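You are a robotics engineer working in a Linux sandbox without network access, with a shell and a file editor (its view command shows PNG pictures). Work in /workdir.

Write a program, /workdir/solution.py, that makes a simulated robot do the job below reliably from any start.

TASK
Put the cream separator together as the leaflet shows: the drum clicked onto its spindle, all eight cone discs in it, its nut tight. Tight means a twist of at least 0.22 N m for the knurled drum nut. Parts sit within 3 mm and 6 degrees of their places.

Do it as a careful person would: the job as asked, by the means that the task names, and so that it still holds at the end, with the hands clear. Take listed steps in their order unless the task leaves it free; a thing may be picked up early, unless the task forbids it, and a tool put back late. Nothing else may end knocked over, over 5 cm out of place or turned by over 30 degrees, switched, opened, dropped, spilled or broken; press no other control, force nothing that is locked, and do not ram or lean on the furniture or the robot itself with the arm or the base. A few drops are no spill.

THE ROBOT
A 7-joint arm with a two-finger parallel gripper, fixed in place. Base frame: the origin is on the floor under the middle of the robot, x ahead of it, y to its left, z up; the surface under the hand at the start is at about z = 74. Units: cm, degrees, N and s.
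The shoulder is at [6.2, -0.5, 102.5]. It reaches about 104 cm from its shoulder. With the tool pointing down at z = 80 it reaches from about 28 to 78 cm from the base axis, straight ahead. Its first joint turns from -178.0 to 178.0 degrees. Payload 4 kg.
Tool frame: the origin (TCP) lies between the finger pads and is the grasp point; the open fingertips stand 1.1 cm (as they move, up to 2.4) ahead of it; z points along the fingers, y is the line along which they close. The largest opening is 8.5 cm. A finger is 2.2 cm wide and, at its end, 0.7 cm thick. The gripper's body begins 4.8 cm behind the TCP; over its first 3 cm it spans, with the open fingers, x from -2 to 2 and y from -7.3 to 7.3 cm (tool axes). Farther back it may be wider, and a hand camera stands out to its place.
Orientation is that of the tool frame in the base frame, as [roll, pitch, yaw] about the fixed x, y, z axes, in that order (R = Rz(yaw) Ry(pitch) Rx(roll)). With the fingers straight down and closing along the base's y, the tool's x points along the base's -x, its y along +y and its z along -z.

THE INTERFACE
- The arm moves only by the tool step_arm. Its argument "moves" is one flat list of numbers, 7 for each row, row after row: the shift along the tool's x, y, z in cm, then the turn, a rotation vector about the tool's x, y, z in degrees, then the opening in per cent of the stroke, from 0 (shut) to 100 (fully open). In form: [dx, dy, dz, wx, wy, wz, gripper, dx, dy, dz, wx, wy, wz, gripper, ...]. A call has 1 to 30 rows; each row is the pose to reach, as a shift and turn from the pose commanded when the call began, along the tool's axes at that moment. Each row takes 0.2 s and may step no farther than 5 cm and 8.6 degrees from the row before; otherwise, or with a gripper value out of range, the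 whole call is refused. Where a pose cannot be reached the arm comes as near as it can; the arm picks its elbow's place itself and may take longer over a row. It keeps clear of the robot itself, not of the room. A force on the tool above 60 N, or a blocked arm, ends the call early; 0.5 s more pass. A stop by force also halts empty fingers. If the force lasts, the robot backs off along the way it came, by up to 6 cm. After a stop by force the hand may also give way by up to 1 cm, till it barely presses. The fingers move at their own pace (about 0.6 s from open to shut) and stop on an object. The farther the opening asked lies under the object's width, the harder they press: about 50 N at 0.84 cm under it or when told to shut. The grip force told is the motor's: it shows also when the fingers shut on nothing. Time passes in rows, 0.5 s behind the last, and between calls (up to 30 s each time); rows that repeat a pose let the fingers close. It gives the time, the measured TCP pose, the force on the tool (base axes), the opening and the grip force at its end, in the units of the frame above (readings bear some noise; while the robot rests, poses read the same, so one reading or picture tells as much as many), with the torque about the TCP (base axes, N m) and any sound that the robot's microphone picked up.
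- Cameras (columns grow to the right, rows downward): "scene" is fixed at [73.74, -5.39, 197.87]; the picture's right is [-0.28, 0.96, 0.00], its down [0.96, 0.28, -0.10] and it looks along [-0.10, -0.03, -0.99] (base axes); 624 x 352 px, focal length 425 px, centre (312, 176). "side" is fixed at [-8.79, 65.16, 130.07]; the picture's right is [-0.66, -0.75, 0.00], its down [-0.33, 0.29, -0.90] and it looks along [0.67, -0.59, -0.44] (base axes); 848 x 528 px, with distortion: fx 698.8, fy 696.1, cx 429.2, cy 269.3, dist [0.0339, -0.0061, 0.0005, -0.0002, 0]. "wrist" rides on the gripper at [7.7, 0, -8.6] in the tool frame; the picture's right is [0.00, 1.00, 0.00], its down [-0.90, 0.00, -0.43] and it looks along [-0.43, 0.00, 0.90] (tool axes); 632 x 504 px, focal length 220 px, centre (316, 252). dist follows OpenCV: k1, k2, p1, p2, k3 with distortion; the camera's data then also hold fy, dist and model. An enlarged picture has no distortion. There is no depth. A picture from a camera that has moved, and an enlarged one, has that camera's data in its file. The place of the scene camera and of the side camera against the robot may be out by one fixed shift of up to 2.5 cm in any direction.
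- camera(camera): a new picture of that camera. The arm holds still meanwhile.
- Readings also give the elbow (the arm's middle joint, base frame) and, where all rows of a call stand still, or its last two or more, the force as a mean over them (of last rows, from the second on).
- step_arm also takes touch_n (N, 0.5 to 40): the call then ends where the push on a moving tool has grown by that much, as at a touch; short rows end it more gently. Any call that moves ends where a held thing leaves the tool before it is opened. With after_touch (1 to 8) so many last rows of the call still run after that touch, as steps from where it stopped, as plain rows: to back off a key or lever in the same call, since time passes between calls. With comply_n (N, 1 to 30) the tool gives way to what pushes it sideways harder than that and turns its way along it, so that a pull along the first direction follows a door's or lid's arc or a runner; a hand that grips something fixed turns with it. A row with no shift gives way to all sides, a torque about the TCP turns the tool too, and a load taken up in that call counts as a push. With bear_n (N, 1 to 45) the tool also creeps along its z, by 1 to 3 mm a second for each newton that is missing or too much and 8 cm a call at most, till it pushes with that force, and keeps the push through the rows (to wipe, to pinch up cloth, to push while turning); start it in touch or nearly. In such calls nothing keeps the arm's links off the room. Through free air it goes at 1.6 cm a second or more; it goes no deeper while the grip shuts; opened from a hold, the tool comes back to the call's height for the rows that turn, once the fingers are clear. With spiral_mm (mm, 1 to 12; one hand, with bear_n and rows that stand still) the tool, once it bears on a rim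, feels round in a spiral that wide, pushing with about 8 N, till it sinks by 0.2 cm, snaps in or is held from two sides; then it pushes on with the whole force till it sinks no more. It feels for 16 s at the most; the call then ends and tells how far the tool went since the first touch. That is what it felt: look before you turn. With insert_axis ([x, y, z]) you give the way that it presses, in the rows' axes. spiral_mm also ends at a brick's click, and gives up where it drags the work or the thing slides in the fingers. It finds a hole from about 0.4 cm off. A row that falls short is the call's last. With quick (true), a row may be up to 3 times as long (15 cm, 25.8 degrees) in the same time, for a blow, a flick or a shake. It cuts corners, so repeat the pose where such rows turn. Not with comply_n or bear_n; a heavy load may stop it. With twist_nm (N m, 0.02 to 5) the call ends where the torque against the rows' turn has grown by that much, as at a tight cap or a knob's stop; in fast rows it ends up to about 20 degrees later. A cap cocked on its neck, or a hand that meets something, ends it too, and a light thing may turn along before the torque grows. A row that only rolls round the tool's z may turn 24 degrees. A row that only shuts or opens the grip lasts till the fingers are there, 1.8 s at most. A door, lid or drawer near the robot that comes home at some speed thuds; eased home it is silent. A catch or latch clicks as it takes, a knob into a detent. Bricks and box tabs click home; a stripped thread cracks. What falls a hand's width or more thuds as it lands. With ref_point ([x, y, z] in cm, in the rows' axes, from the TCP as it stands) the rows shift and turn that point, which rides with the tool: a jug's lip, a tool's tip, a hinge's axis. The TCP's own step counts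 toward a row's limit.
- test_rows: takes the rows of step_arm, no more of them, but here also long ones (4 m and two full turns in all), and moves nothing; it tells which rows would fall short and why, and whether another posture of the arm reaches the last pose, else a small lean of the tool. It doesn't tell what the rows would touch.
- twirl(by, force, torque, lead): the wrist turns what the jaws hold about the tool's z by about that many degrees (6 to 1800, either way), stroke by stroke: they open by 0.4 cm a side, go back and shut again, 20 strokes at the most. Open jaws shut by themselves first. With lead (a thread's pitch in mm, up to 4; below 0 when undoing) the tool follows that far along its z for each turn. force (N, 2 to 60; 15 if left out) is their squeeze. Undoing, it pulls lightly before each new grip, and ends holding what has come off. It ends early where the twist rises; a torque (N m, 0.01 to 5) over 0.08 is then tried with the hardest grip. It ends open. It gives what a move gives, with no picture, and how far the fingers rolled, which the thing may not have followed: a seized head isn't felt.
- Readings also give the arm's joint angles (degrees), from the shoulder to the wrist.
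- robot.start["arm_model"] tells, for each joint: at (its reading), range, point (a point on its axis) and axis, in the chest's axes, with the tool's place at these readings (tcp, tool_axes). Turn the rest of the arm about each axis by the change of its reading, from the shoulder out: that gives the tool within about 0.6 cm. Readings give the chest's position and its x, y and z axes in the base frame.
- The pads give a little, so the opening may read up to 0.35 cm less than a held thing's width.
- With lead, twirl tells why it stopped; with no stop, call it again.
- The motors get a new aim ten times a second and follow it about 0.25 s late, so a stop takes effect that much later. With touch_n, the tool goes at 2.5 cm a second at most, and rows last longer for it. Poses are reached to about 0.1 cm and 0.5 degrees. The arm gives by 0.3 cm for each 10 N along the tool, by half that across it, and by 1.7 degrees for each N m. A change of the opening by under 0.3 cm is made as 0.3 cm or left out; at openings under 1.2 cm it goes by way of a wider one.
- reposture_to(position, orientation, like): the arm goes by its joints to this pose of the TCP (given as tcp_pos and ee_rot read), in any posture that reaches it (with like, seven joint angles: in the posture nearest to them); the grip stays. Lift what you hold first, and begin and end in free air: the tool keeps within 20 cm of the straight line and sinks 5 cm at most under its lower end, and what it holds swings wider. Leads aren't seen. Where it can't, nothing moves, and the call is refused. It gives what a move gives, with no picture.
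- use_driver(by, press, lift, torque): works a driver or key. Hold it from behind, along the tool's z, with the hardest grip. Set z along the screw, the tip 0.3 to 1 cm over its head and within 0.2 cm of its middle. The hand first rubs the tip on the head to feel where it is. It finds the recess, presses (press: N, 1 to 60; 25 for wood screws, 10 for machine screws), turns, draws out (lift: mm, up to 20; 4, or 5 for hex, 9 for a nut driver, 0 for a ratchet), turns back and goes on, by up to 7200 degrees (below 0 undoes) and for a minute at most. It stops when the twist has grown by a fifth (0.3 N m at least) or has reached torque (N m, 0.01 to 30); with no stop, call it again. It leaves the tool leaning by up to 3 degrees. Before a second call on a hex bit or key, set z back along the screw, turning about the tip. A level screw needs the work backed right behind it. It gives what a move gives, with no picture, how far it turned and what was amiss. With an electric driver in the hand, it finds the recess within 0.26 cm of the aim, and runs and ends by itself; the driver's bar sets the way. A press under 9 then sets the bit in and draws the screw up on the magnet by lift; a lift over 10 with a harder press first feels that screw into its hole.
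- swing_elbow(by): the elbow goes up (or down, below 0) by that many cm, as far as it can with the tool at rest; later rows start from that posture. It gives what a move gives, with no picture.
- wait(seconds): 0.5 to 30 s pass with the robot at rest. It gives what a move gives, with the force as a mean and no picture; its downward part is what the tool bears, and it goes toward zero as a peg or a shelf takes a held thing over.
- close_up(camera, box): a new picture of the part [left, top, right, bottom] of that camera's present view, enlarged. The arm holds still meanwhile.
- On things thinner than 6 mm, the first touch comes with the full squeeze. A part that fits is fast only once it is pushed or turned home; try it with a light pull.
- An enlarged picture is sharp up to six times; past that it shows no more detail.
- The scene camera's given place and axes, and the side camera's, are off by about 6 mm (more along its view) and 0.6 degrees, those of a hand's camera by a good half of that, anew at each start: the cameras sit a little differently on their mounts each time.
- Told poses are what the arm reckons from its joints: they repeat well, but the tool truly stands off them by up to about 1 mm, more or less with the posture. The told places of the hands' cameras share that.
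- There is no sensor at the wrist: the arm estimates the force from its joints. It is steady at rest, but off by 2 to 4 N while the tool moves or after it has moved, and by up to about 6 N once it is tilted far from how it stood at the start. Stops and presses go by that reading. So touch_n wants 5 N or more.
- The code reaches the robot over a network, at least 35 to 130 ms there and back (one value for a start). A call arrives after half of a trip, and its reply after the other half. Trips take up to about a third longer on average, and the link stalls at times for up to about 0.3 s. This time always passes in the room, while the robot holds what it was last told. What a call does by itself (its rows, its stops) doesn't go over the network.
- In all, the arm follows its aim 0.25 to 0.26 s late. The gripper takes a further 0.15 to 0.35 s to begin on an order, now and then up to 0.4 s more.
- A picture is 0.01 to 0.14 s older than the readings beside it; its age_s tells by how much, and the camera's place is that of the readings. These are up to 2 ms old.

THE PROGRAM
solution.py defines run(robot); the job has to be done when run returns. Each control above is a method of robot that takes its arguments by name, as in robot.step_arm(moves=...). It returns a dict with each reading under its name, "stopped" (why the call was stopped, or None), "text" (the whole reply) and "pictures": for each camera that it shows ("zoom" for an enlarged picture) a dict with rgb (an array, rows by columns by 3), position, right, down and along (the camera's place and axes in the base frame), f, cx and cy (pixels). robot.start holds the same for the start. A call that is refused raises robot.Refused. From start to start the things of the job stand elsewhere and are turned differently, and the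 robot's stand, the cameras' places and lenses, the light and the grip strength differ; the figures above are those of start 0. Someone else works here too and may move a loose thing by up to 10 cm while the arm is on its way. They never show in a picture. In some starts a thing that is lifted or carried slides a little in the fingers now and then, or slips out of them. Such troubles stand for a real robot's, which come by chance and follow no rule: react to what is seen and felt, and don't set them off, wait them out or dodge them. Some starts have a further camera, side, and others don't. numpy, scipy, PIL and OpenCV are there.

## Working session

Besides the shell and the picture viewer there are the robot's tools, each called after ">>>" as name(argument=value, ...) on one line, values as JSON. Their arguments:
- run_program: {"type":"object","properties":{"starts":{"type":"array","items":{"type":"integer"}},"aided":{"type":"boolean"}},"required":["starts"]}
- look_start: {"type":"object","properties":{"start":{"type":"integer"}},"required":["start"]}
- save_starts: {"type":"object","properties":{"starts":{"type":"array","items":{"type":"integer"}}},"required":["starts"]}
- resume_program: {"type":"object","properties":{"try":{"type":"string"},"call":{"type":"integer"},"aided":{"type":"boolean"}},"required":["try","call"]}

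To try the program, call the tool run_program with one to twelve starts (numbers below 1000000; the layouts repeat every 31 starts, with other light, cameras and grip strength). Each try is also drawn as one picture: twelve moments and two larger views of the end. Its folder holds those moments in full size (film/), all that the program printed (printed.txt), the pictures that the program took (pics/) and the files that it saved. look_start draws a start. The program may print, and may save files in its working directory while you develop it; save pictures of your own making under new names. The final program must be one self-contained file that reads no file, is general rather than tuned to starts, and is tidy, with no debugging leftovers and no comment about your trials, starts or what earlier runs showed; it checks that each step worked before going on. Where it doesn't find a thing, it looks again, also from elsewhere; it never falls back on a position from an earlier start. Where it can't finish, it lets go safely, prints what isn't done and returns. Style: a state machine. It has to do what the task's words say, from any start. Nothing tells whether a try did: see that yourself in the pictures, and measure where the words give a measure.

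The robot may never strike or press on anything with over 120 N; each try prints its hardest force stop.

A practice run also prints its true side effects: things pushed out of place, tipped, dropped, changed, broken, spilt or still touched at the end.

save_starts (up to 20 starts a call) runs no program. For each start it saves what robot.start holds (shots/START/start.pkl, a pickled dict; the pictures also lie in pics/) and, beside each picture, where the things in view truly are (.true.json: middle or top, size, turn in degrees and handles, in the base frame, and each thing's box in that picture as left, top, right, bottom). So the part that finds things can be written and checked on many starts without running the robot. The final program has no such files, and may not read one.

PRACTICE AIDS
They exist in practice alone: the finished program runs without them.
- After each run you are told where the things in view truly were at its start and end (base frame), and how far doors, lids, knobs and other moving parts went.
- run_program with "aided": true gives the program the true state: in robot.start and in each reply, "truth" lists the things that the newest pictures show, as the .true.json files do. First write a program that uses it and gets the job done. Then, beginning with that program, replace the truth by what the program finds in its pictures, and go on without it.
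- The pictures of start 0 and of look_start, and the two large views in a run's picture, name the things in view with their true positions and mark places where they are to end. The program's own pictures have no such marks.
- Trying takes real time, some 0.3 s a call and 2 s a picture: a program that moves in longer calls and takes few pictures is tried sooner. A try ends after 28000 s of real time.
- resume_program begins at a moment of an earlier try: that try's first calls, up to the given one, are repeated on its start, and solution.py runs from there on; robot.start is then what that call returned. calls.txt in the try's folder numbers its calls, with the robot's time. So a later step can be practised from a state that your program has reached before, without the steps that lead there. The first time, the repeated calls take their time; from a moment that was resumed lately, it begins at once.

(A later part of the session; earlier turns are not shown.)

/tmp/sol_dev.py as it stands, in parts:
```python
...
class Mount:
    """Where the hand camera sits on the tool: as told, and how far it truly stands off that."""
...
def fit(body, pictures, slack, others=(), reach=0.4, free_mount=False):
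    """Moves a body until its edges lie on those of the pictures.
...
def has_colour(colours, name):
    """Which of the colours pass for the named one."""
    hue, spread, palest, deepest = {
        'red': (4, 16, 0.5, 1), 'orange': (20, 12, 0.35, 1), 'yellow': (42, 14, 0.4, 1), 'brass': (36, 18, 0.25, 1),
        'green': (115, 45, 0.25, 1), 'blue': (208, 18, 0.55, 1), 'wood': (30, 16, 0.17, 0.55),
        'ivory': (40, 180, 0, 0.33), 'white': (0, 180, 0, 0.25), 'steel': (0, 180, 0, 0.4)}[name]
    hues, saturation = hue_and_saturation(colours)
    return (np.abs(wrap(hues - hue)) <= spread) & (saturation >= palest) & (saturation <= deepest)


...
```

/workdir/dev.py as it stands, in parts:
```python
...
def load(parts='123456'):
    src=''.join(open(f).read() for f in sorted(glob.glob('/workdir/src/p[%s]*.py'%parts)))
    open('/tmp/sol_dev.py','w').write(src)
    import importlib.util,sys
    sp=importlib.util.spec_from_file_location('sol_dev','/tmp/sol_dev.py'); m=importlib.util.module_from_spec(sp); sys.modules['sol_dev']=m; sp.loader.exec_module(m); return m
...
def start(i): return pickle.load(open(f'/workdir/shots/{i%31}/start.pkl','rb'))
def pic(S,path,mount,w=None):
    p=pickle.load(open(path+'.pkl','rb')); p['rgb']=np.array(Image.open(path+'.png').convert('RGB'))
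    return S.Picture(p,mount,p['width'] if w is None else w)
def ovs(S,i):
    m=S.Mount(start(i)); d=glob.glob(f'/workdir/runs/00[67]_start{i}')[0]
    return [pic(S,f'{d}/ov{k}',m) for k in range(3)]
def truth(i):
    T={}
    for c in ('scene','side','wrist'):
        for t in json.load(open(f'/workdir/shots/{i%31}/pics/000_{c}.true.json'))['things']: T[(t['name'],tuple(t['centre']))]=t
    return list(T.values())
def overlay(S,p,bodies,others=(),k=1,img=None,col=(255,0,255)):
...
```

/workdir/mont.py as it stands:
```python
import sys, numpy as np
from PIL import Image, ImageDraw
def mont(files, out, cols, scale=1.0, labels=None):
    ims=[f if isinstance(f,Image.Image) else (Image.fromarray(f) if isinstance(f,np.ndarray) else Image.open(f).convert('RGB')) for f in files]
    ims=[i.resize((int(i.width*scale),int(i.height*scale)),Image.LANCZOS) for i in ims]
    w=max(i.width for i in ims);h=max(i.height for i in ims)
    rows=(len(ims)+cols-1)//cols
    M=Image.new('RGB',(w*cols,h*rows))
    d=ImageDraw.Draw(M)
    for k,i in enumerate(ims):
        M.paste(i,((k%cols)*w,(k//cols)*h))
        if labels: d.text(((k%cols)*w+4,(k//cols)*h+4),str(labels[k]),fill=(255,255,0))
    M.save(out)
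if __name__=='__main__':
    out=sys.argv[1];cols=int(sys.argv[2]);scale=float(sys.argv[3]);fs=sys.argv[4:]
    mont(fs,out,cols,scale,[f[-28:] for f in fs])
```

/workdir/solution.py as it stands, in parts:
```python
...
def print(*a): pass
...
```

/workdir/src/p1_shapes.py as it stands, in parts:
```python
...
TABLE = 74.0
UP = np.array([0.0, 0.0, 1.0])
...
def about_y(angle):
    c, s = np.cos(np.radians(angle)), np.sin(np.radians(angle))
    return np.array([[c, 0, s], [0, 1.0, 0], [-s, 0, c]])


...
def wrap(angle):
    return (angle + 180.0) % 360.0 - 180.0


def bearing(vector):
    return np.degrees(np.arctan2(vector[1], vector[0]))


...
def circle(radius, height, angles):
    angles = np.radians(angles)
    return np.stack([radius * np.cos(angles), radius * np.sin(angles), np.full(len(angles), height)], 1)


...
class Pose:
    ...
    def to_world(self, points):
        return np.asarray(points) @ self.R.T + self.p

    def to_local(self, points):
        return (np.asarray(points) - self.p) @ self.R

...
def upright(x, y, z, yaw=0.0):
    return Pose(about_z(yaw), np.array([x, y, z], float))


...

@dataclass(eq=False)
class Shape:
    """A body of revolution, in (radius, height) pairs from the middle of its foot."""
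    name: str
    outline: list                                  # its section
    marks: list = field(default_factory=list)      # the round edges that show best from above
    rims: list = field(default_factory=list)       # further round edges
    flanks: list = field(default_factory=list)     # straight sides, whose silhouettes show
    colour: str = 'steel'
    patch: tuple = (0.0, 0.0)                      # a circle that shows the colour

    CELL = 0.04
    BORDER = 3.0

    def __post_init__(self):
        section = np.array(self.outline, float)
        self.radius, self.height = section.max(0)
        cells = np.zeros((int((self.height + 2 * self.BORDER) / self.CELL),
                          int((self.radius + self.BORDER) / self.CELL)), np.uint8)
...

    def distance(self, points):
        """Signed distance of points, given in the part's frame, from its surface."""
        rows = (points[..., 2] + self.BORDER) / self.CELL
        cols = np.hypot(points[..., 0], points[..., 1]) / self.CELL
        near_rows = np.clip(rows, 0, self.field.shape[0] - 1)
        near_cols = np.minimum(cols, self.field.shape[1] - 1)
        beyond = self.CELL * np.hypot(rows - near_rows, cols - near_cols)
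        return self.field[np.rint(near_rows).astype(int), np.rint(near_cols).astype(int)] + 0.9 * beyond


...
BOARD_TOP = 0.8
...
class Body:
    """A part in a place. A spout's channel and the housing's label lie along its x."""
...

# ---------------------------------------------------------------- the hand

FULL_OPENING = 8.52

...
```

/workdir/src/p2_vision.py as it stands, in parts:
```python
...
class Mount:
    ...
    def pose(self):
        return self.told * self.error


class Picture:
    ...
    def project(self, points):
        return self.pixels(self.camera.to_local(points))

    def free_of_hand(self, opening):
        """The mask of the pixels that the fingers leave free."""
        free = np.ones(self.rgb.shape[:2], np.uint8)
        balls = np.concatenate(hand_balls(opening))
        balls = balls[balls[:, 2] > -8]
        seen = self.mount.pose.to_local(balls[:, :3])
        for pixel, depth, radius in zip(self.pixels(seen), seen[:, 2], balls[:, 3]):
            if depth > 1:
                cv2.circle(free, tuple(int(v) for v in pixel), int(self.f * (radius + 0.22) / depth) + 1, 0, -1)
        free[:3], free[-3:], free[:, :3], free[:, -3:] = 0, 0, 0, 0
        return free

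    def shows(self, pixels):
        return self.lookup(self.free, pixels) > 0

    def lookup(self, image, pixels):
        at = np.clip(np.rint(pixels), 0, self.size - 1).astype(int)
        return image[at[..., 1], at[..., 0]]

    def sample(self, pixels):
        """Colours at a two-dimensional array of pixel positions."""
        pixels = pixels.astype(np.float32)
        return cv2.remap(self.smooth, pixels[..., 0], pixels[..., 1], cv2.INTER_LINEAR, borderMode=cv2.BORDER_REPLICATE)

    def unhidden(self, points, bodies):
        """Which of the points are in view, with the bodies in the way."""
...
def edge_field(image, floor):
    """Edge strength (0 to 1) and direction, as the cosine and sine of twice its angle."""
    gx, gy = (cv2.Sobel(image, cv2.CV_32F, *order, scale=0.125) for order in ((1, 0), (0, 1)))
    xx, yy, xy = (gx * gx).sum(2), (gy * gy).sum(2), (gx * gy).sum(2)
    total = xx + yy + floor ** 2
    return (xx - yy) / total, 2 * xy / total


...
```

```bash
cd /workdir && python3 - <<'E'
import re
s=open('src/p2_vision.py').read()
s=s.replace("""        balls = balls[balls[:, 2] > -8]
""","""        balls = np.concatenate([balls[balls[:, 2] > -8], [(0, y, -6.5, 1.5) for y in np.arange(-6, 6.1)]])
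""")
open('src/p2_vision.py','w').write(s)
s=open('src/p1_shapes.py').read()
s=s.replace('''    def distance(self, points):
        """Signed distance of points, given''','''    def rests(self):
        """The poses in which it can rest on a level at z = 0: upright, upside down and on its longest side."""
        corners = cv2.convexHull(np.float32(self.outline))[:, 0]
        a, b = max(((a, b) for a, b in zip(corners, np.roll(corners, -1, 0)) if min(a[0], b[0]) > 0 and a[1] != b[1]),
                   key=lambda side: np.linalg.norm(side[1] - side[0]))
        lying = about_y(90 - np.degrees(np.arctan((b[0] - a[0]) / (b[1] - a[1]))))
        return [Pose(R, -(self.skin @ R[2]).min() * UP) for R in (np.eye(3), about_y(180), lying)]

    def distance(self, points):
        """Signed distance of points, given''')
s=s.replace('''

# ---------------------------------------------------------------- the hand''','''

@dataclass(eq=False)
class Block:
    """A box that stands on the level of its pose."""
    pose: Pose
    size: tuple

    @property
    def top(self):
        return self.pose.p[2] + self.size[2]

    def distance(self, points):
        beyond = np.abs(self.pose.to_local(points) - self.size[2] / 2 * UP) - np.array(self.size) / 2
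        return np.linalg.norm(np.maximum(beyond, 0), axis=-1) + np.minimum(beyond.max(-1), 0)


# ---------------------------------------------------------------- the hand''')
open('src/p1_shapes.py','w').write(s)
E
cat > src/p3_survey.py <<'E'


# ---------------------------------------------------------------- finding the parts

def hue_and_saturation(colours):
    hsv = cv2.cvtColor(np.float32(colours).reshape(1, -1, 3) / 255, cv2.COLOR_RGB2HSV).reshape(np.shape(colours))
    return hsv[..., 0], hsv[..., 1]


def has_colour(colours, name):
    """Which of the colours pass for the named one."""
    hue, spread, palest, deepest = {
        'red': (4, 16, 0.45, 1), 'orange': (20, 12, 0.35, 1), 'yellow': (42, 14, 0.35, 1), 'brass': (36, 18, 0.25, 1),
        'green': (115, 45, 0.25, 1), 'blue': (208, 18, 0.48, 1), 'wood': (30, 16, 0.17, 0.55),
        'ivory': (40, 180, 0, 0.33), 'white': (0, 180, 0, 0.25), 'steel': (0, 180, 0, 0.4)}[name]
    hues, saturation = hue_and_saturation(colours)
    return (np.abs(wrap(hues - hue)) <= spread) & (saturation >= palest) & (saturation <= deepest)


def colour_share(points, colour, pictures, bodies):
    """The share of the points that show in a colour, among those in view."""
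    colours = np.concatenate([picture.lookup(picture.smooth, picture.project(points))[picture.unhidden(points, bodies)]
                              for picture in pictures])
    return has_colour(colours, colour).mean() if len(colours) >= 5 else 0.0


def colour_match(body, pictures, others=()):
    points = body.pose.to_world(circle(*body.shape.patch, np.arange(0, 360, 15)))
    return colour_share(points, body.shape.colour, pictures, [body, *others])


def tint(colours):
    """A colour without its brightness."""
    logs = np.log(colours + 8.0)
    return logs - logs.mean(-1, keepdims=True)


class Plan:
    """A raster over a stretch of the table, with the pictures that show it. Rows run along x, columns along y."""

    CELL = 0.2

    def __init__(self, pictures, low, high):
        self.pictures, self.low = pictures, np.array(low, float)
        self.xy = np.stack(np.meshgrid(*(np.arange(a, b, self.CELL) for a, b in zip(low, high)), indexing='ij'), -1)

    def view(self, picture, z):
        """A picture laid onto the level z, and the mask of what it covers."""
        camera = picture.camera
        pixels = picture.pixels((self.xy @ camera.R[:2] + (z * UP - camera.p) @ camera.R).astype(np.float32))
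        return picture.sample(pixels), picture.shows(pixels)

    def at(self, image, points):
        cells = np.rint((np.asarray(points)[..., :2] - self.low) / self.CELL).astype(int)
        cells = np.clip(cells, 0, np.array(image.shape[:2]) - 1)
        return image[cells[..., 0], cells[..., 1]]

    def round_mean(self, image, radius, weight=np.ones_like):
        """For each cell, the mean of an image along a circle round it, weighted by twice the bearing."""
        steps = np.arange(-int(radius / self.CELL) - 3, int(radius / self.CELL) + 4) * self.CELL
        rows, cols = np.meshgrid(steps, steps, indexing='ij')
        ring = np.exp(-0.5 * ((np.hypot(rows, cols) - radius) / 0.14) ** 2)
        kernel = ring / ring.sum() * weight(2 * np.arctan2(rows, cols))
        return cv2.filter2D(np.float32(image), -1, np.float32(kernel), borderType=cv2.BORDER_CONSTANT)

    def standing(self, shape, z):
        """The likely places of a part that stands upright at the level z, with their scores, the best first."""
        total, weight, best = 0.0, 0.0, 0.0
        for picture in self.pictures:
            score = 0.0
            for radius, height in shape.marks:
                image, covered = self.view(picture, z + height)
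                for part, wave in zip(edge_field(image, 3.0), (np.cos, np.sin)):
                    score = score + self.round_mean(part * covered, radius, wave) / len(shape.marks)
            image, covered = self.view(picture, z + shape.patch[1])
            share = self.round_mean(covered, shape.radius)
            coloured = self.round_mean(has_colour(image, shape.colour) & covered, shape.patch[0])
            score = score / np.maximum(share, 0.7) * np.minimum(1, 0.2 + 2 * coloured)
            total, weight, best = total + score * share, weight + share, np.maximum(best, score)
        scores = (best + total / np.maximum(weight, 0.7)) / 2
        peaks = np.argwhere((scores == ndimage.maximum_filter(scores, 15)) & (scores > 0.3))
        return sorted(((Body(shape, upright(*self.xy[row, col], z)), scores[row, col]) for row, col in peaks),
                      key=lambda entry: -entry[1])

    def shown(self, test, z):
        """The cells of the level z whose colour passes a test in at least one picture."""
        views = (self.view(picture, z) for picture in self.pictures)
        return np.any([test(image) & covered for image, covered in views], axis=0)

    def blobs(self, mask, trim=0.6):
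        """The connected parts of a mask, as arrays of places, the largest first."""
        mask = cv2.morphologyEx(np.uint8(mask), cv2.MORPH_OPEN, np.ones((round(trim / self.CELL),) * 2))
        labels, _ = ndimage.label(mask)
        found = [self.xy[box][labels[box] == k + 1] for k, box in enumerate(ndimage.find_objects(labels))]
        return sorted(found, key=len, reverse=True)


def table_test(colour):
    """A test for the parts of an image that look like the bare table of this colour."""
    def test(image):
        smooth = np.hypot(*edge_field(image, 3.0)) < 0.6
        return smooth & (np.linalg.norm(tint(image) - tint(colour), axis=-1) < 0.17)
    return test


def find_board(plan):
    """The board that the small parts come on."""
    wood = plan.shown(lambda image: has_colour(image, 'wood'), TABLE + BOARD_TOP)
    return wood
E
cat > t3.py <<'E'
from dev import *
S=load('123')
ims=[]
for i in (0,3,4,7,9,13):
    ps=ovs(S,i); plan=S.Plan(ps,(20,-80),(104,80))
    im,cov=plan.view(ps[1],74); col=np.median(im[cov&(plan.xy[...,0]>40)&(plan.xy[...,1]<10)],axis=0); print(col)
    tb=plan.shown(S.table_test(col),74); wood=S.find_board(plan)
    out=np.zeros(tb.shape+(3,),np.uint8); out[tb]=(60,90,160); out[wood&~tb]=(200,150,80)
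    ims.append(out[::-1,::-1].copy())
mont(ims,'v/a.png',2,1)
E
python3 t3.py
```

```text
[130.24377 143.16586 154.74161]
[ 91.90753  102.18523  111.122215]
[ 97.93861 106.78429 110.56482]
[ 95.21189 105.69945 115.92384]
[ 85.98974 102.99083 117.91493]
[113.03004 120.32694 130.74191]
```

View /workdir/v/a.png

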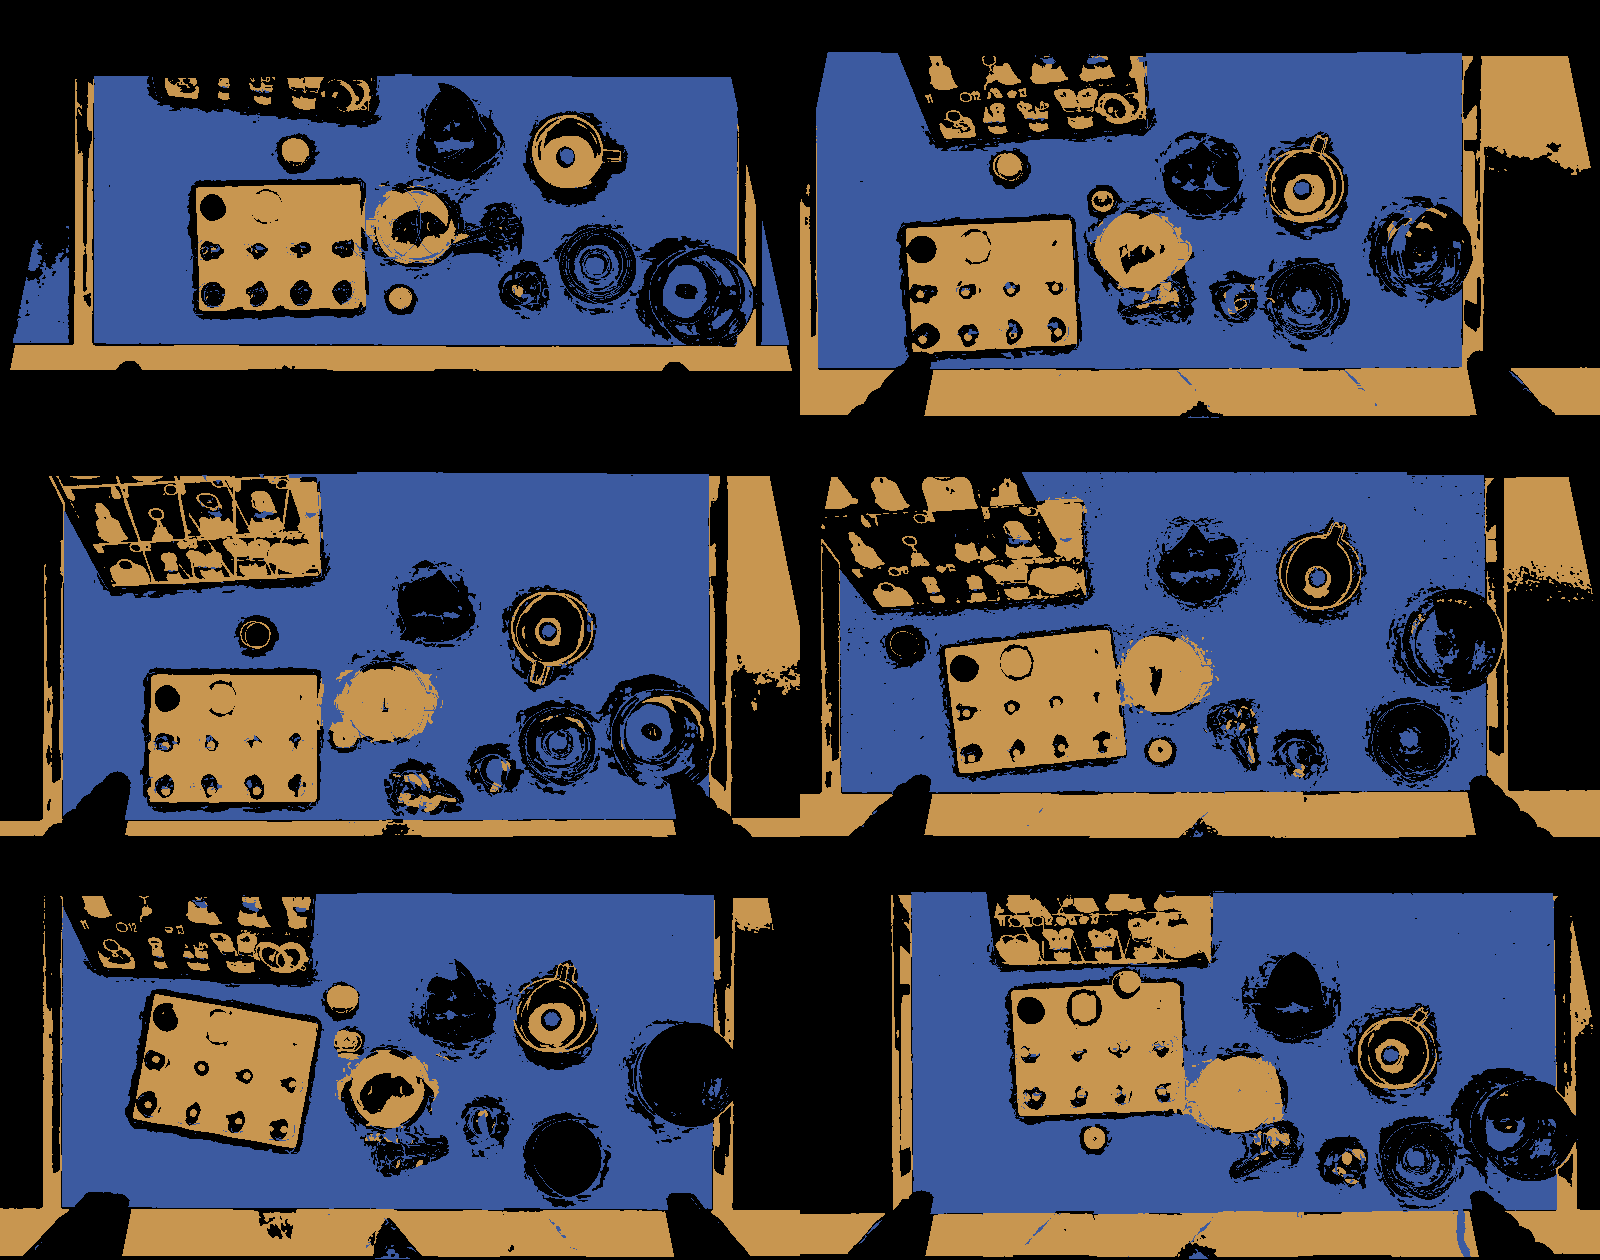

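```bash
cd /workdir && cat > t4.py <<'E'
from dev import *
S=load('123')
m=S.Mount(start(0))
ps=[pic(S,f'runs/005_start0/hous{k}',m) for k in range(14)]
H=S.fit(S.Body(S.HOUSING,S.upright(58.3,-2.7,74)),ps,(1,1,.1,.01,.01),reach=.8,free_mount=True).body
ims=[]
for name,sh,z0,z1 in (('milk',S.MILK,5.2,6.9),('cream',S.CREAM,0.3,2.0)):
    t=[t for t in truth(0) if t['name']==sh.name][0]; az=t['yaw']-90
    c=np.array(t['centre'][:2])-1.95*np.array([np.cos(np.radians(az)),np.sin(np.radians(az))])
    qs=[pic(S,f'runs/005_start0/{name}{k}',m) for k in range(4)]
    f=S.fit(S.Body(sh,S.upright(*c,74.09,az)),qs,(1,1,.1,.1,.1)); print(t,f.support,f.body.pose.p)
    for p in qs:
        im=overlay(S,p,[f.body])
        for z,col in ((z0,(255,0,0)),(z1,(0,255,0))):
            pts=f.body.pose.to_world([(6,-1.1,z),(10.6,-1.1,z),(10.6,1.1,z),(6,1.1,z)])
            cv2.polylines(im,[np.int32(np.round(p.project(pts)))],False,col,1)
        ims.append(im)
mont(ims,'v/a.png',4,.85)
E
python3 t4.py
```

```text
{'name': 'milk spout', 'centre': [77.0, -10.3, 78.2], 'size': [13.5, 17.4, 8.4], 'yaw': 109.0, 'tilt': 0, 'foot_top_z': [74.0, 82.4], 'box': [90, 303, 180, 362]} 0.8667262969588551 [ 75.23617921 -11.07039141  74.07154583]
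{'name': 'cream spout', 'centre': [72.8, -35.1, 75.8], 'size': [13.5, 17.4, 3.6], 'yaw': -2.0, 'tilt': 0, 'foot_top_z': [74.0, 77.6], 'box': [0, 286, 84, 341]} 0.9683877766069547 [ 72.90349308 -33.27315319  74.08309348]
```

View /workdir/v/a.png

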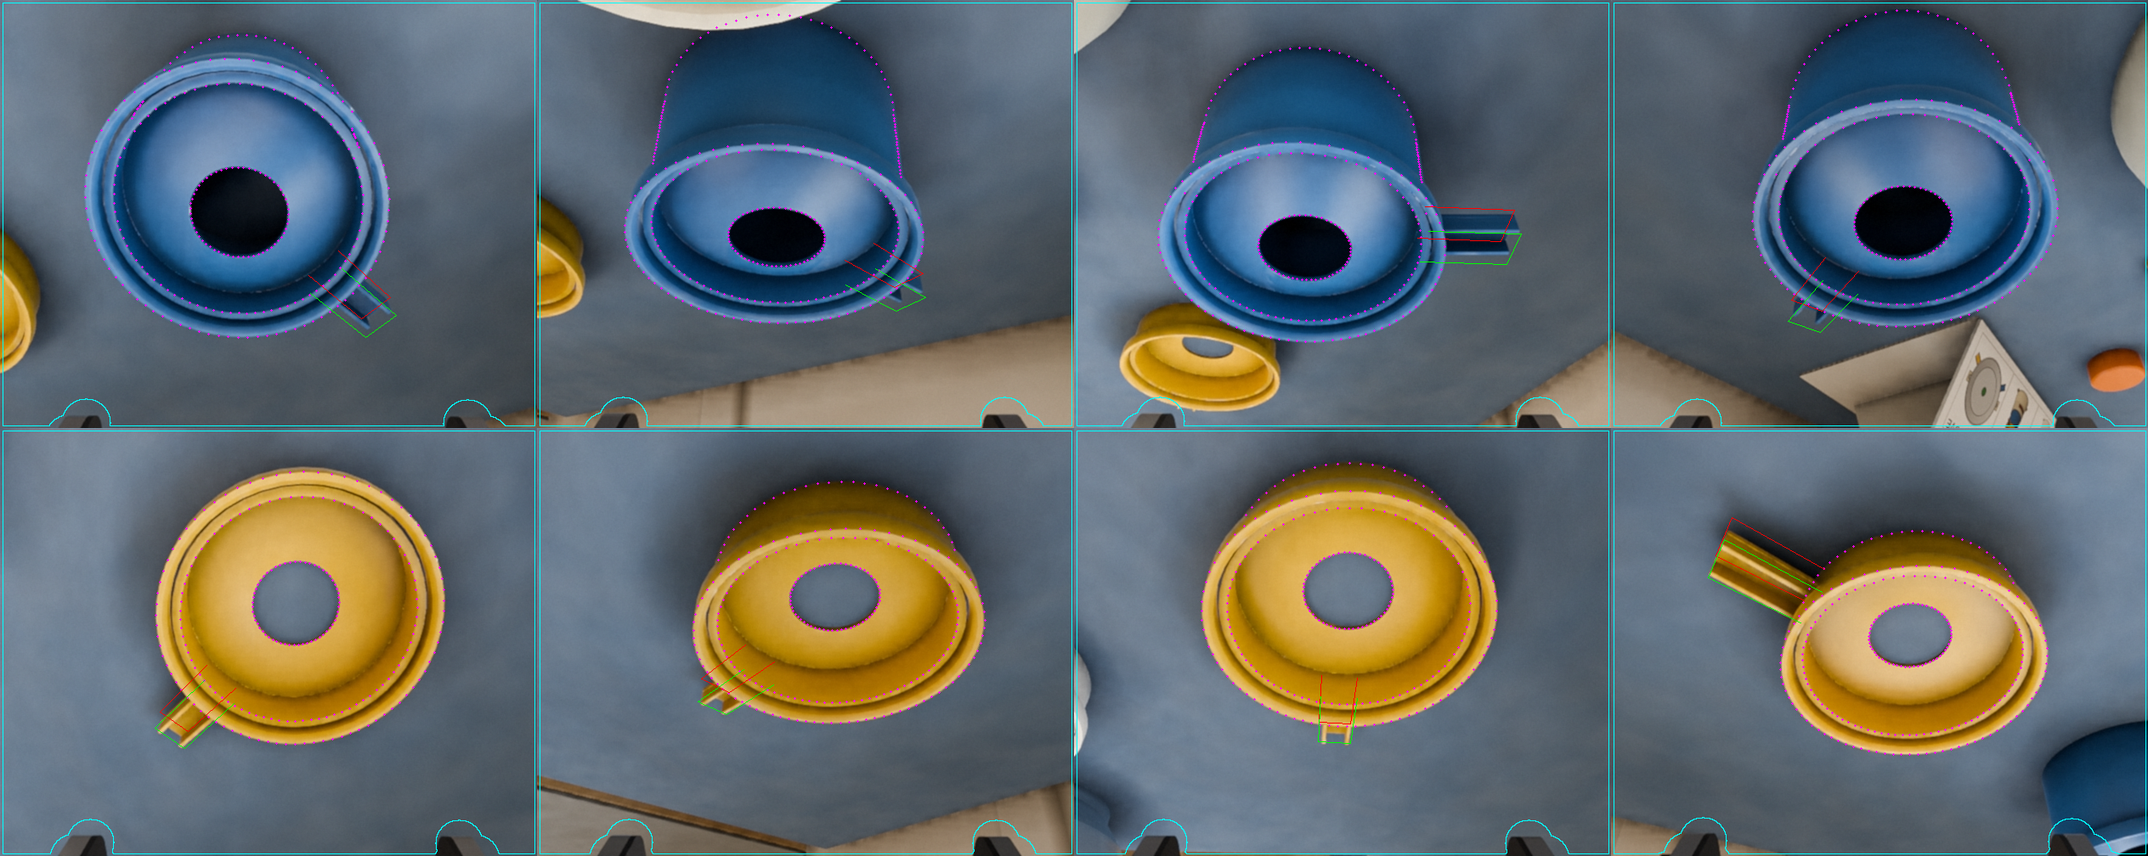

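```bash
cd /workdir && cat > t4.py <<'E'
from dev import *
S=load('123')
m=S.Mount(start(0))
ps=[pic(S,f'runs/005_start0/hous{k}',m) for k in range(14)]
H=S.fit(S.Body(S.HOUSING,S.upright(58.3,-2.7,74)),ps,(1,1,.1,.01,.01),reach=.8,free_mount=True).body
ims=[];L=[]
for k,p in enumerate(ps):
    c=p.camera.p-H.pose.p; 
    if c[0]>-4: continue
    L.append(f'{k} {np.round(c)}')
    zs=np.arange(10.3,0,-.05); az=np.arange(90,270,.4)
    P=np.stack([S.circle(np.interp(z,[1,6,10],[7.55,6.8,6.8]),z,az) for z in zs])
    ims.append(np.uint8(p.sample(p.project(H.pose.to_world(P)))))
    ims.append(cv2.resize(p.rgb,None,fx=.41,fy=.41));L.append('')
mont(ims,'v/a.png',4,1,L)
E
python3 t4.py
```

```text
(no output)
```

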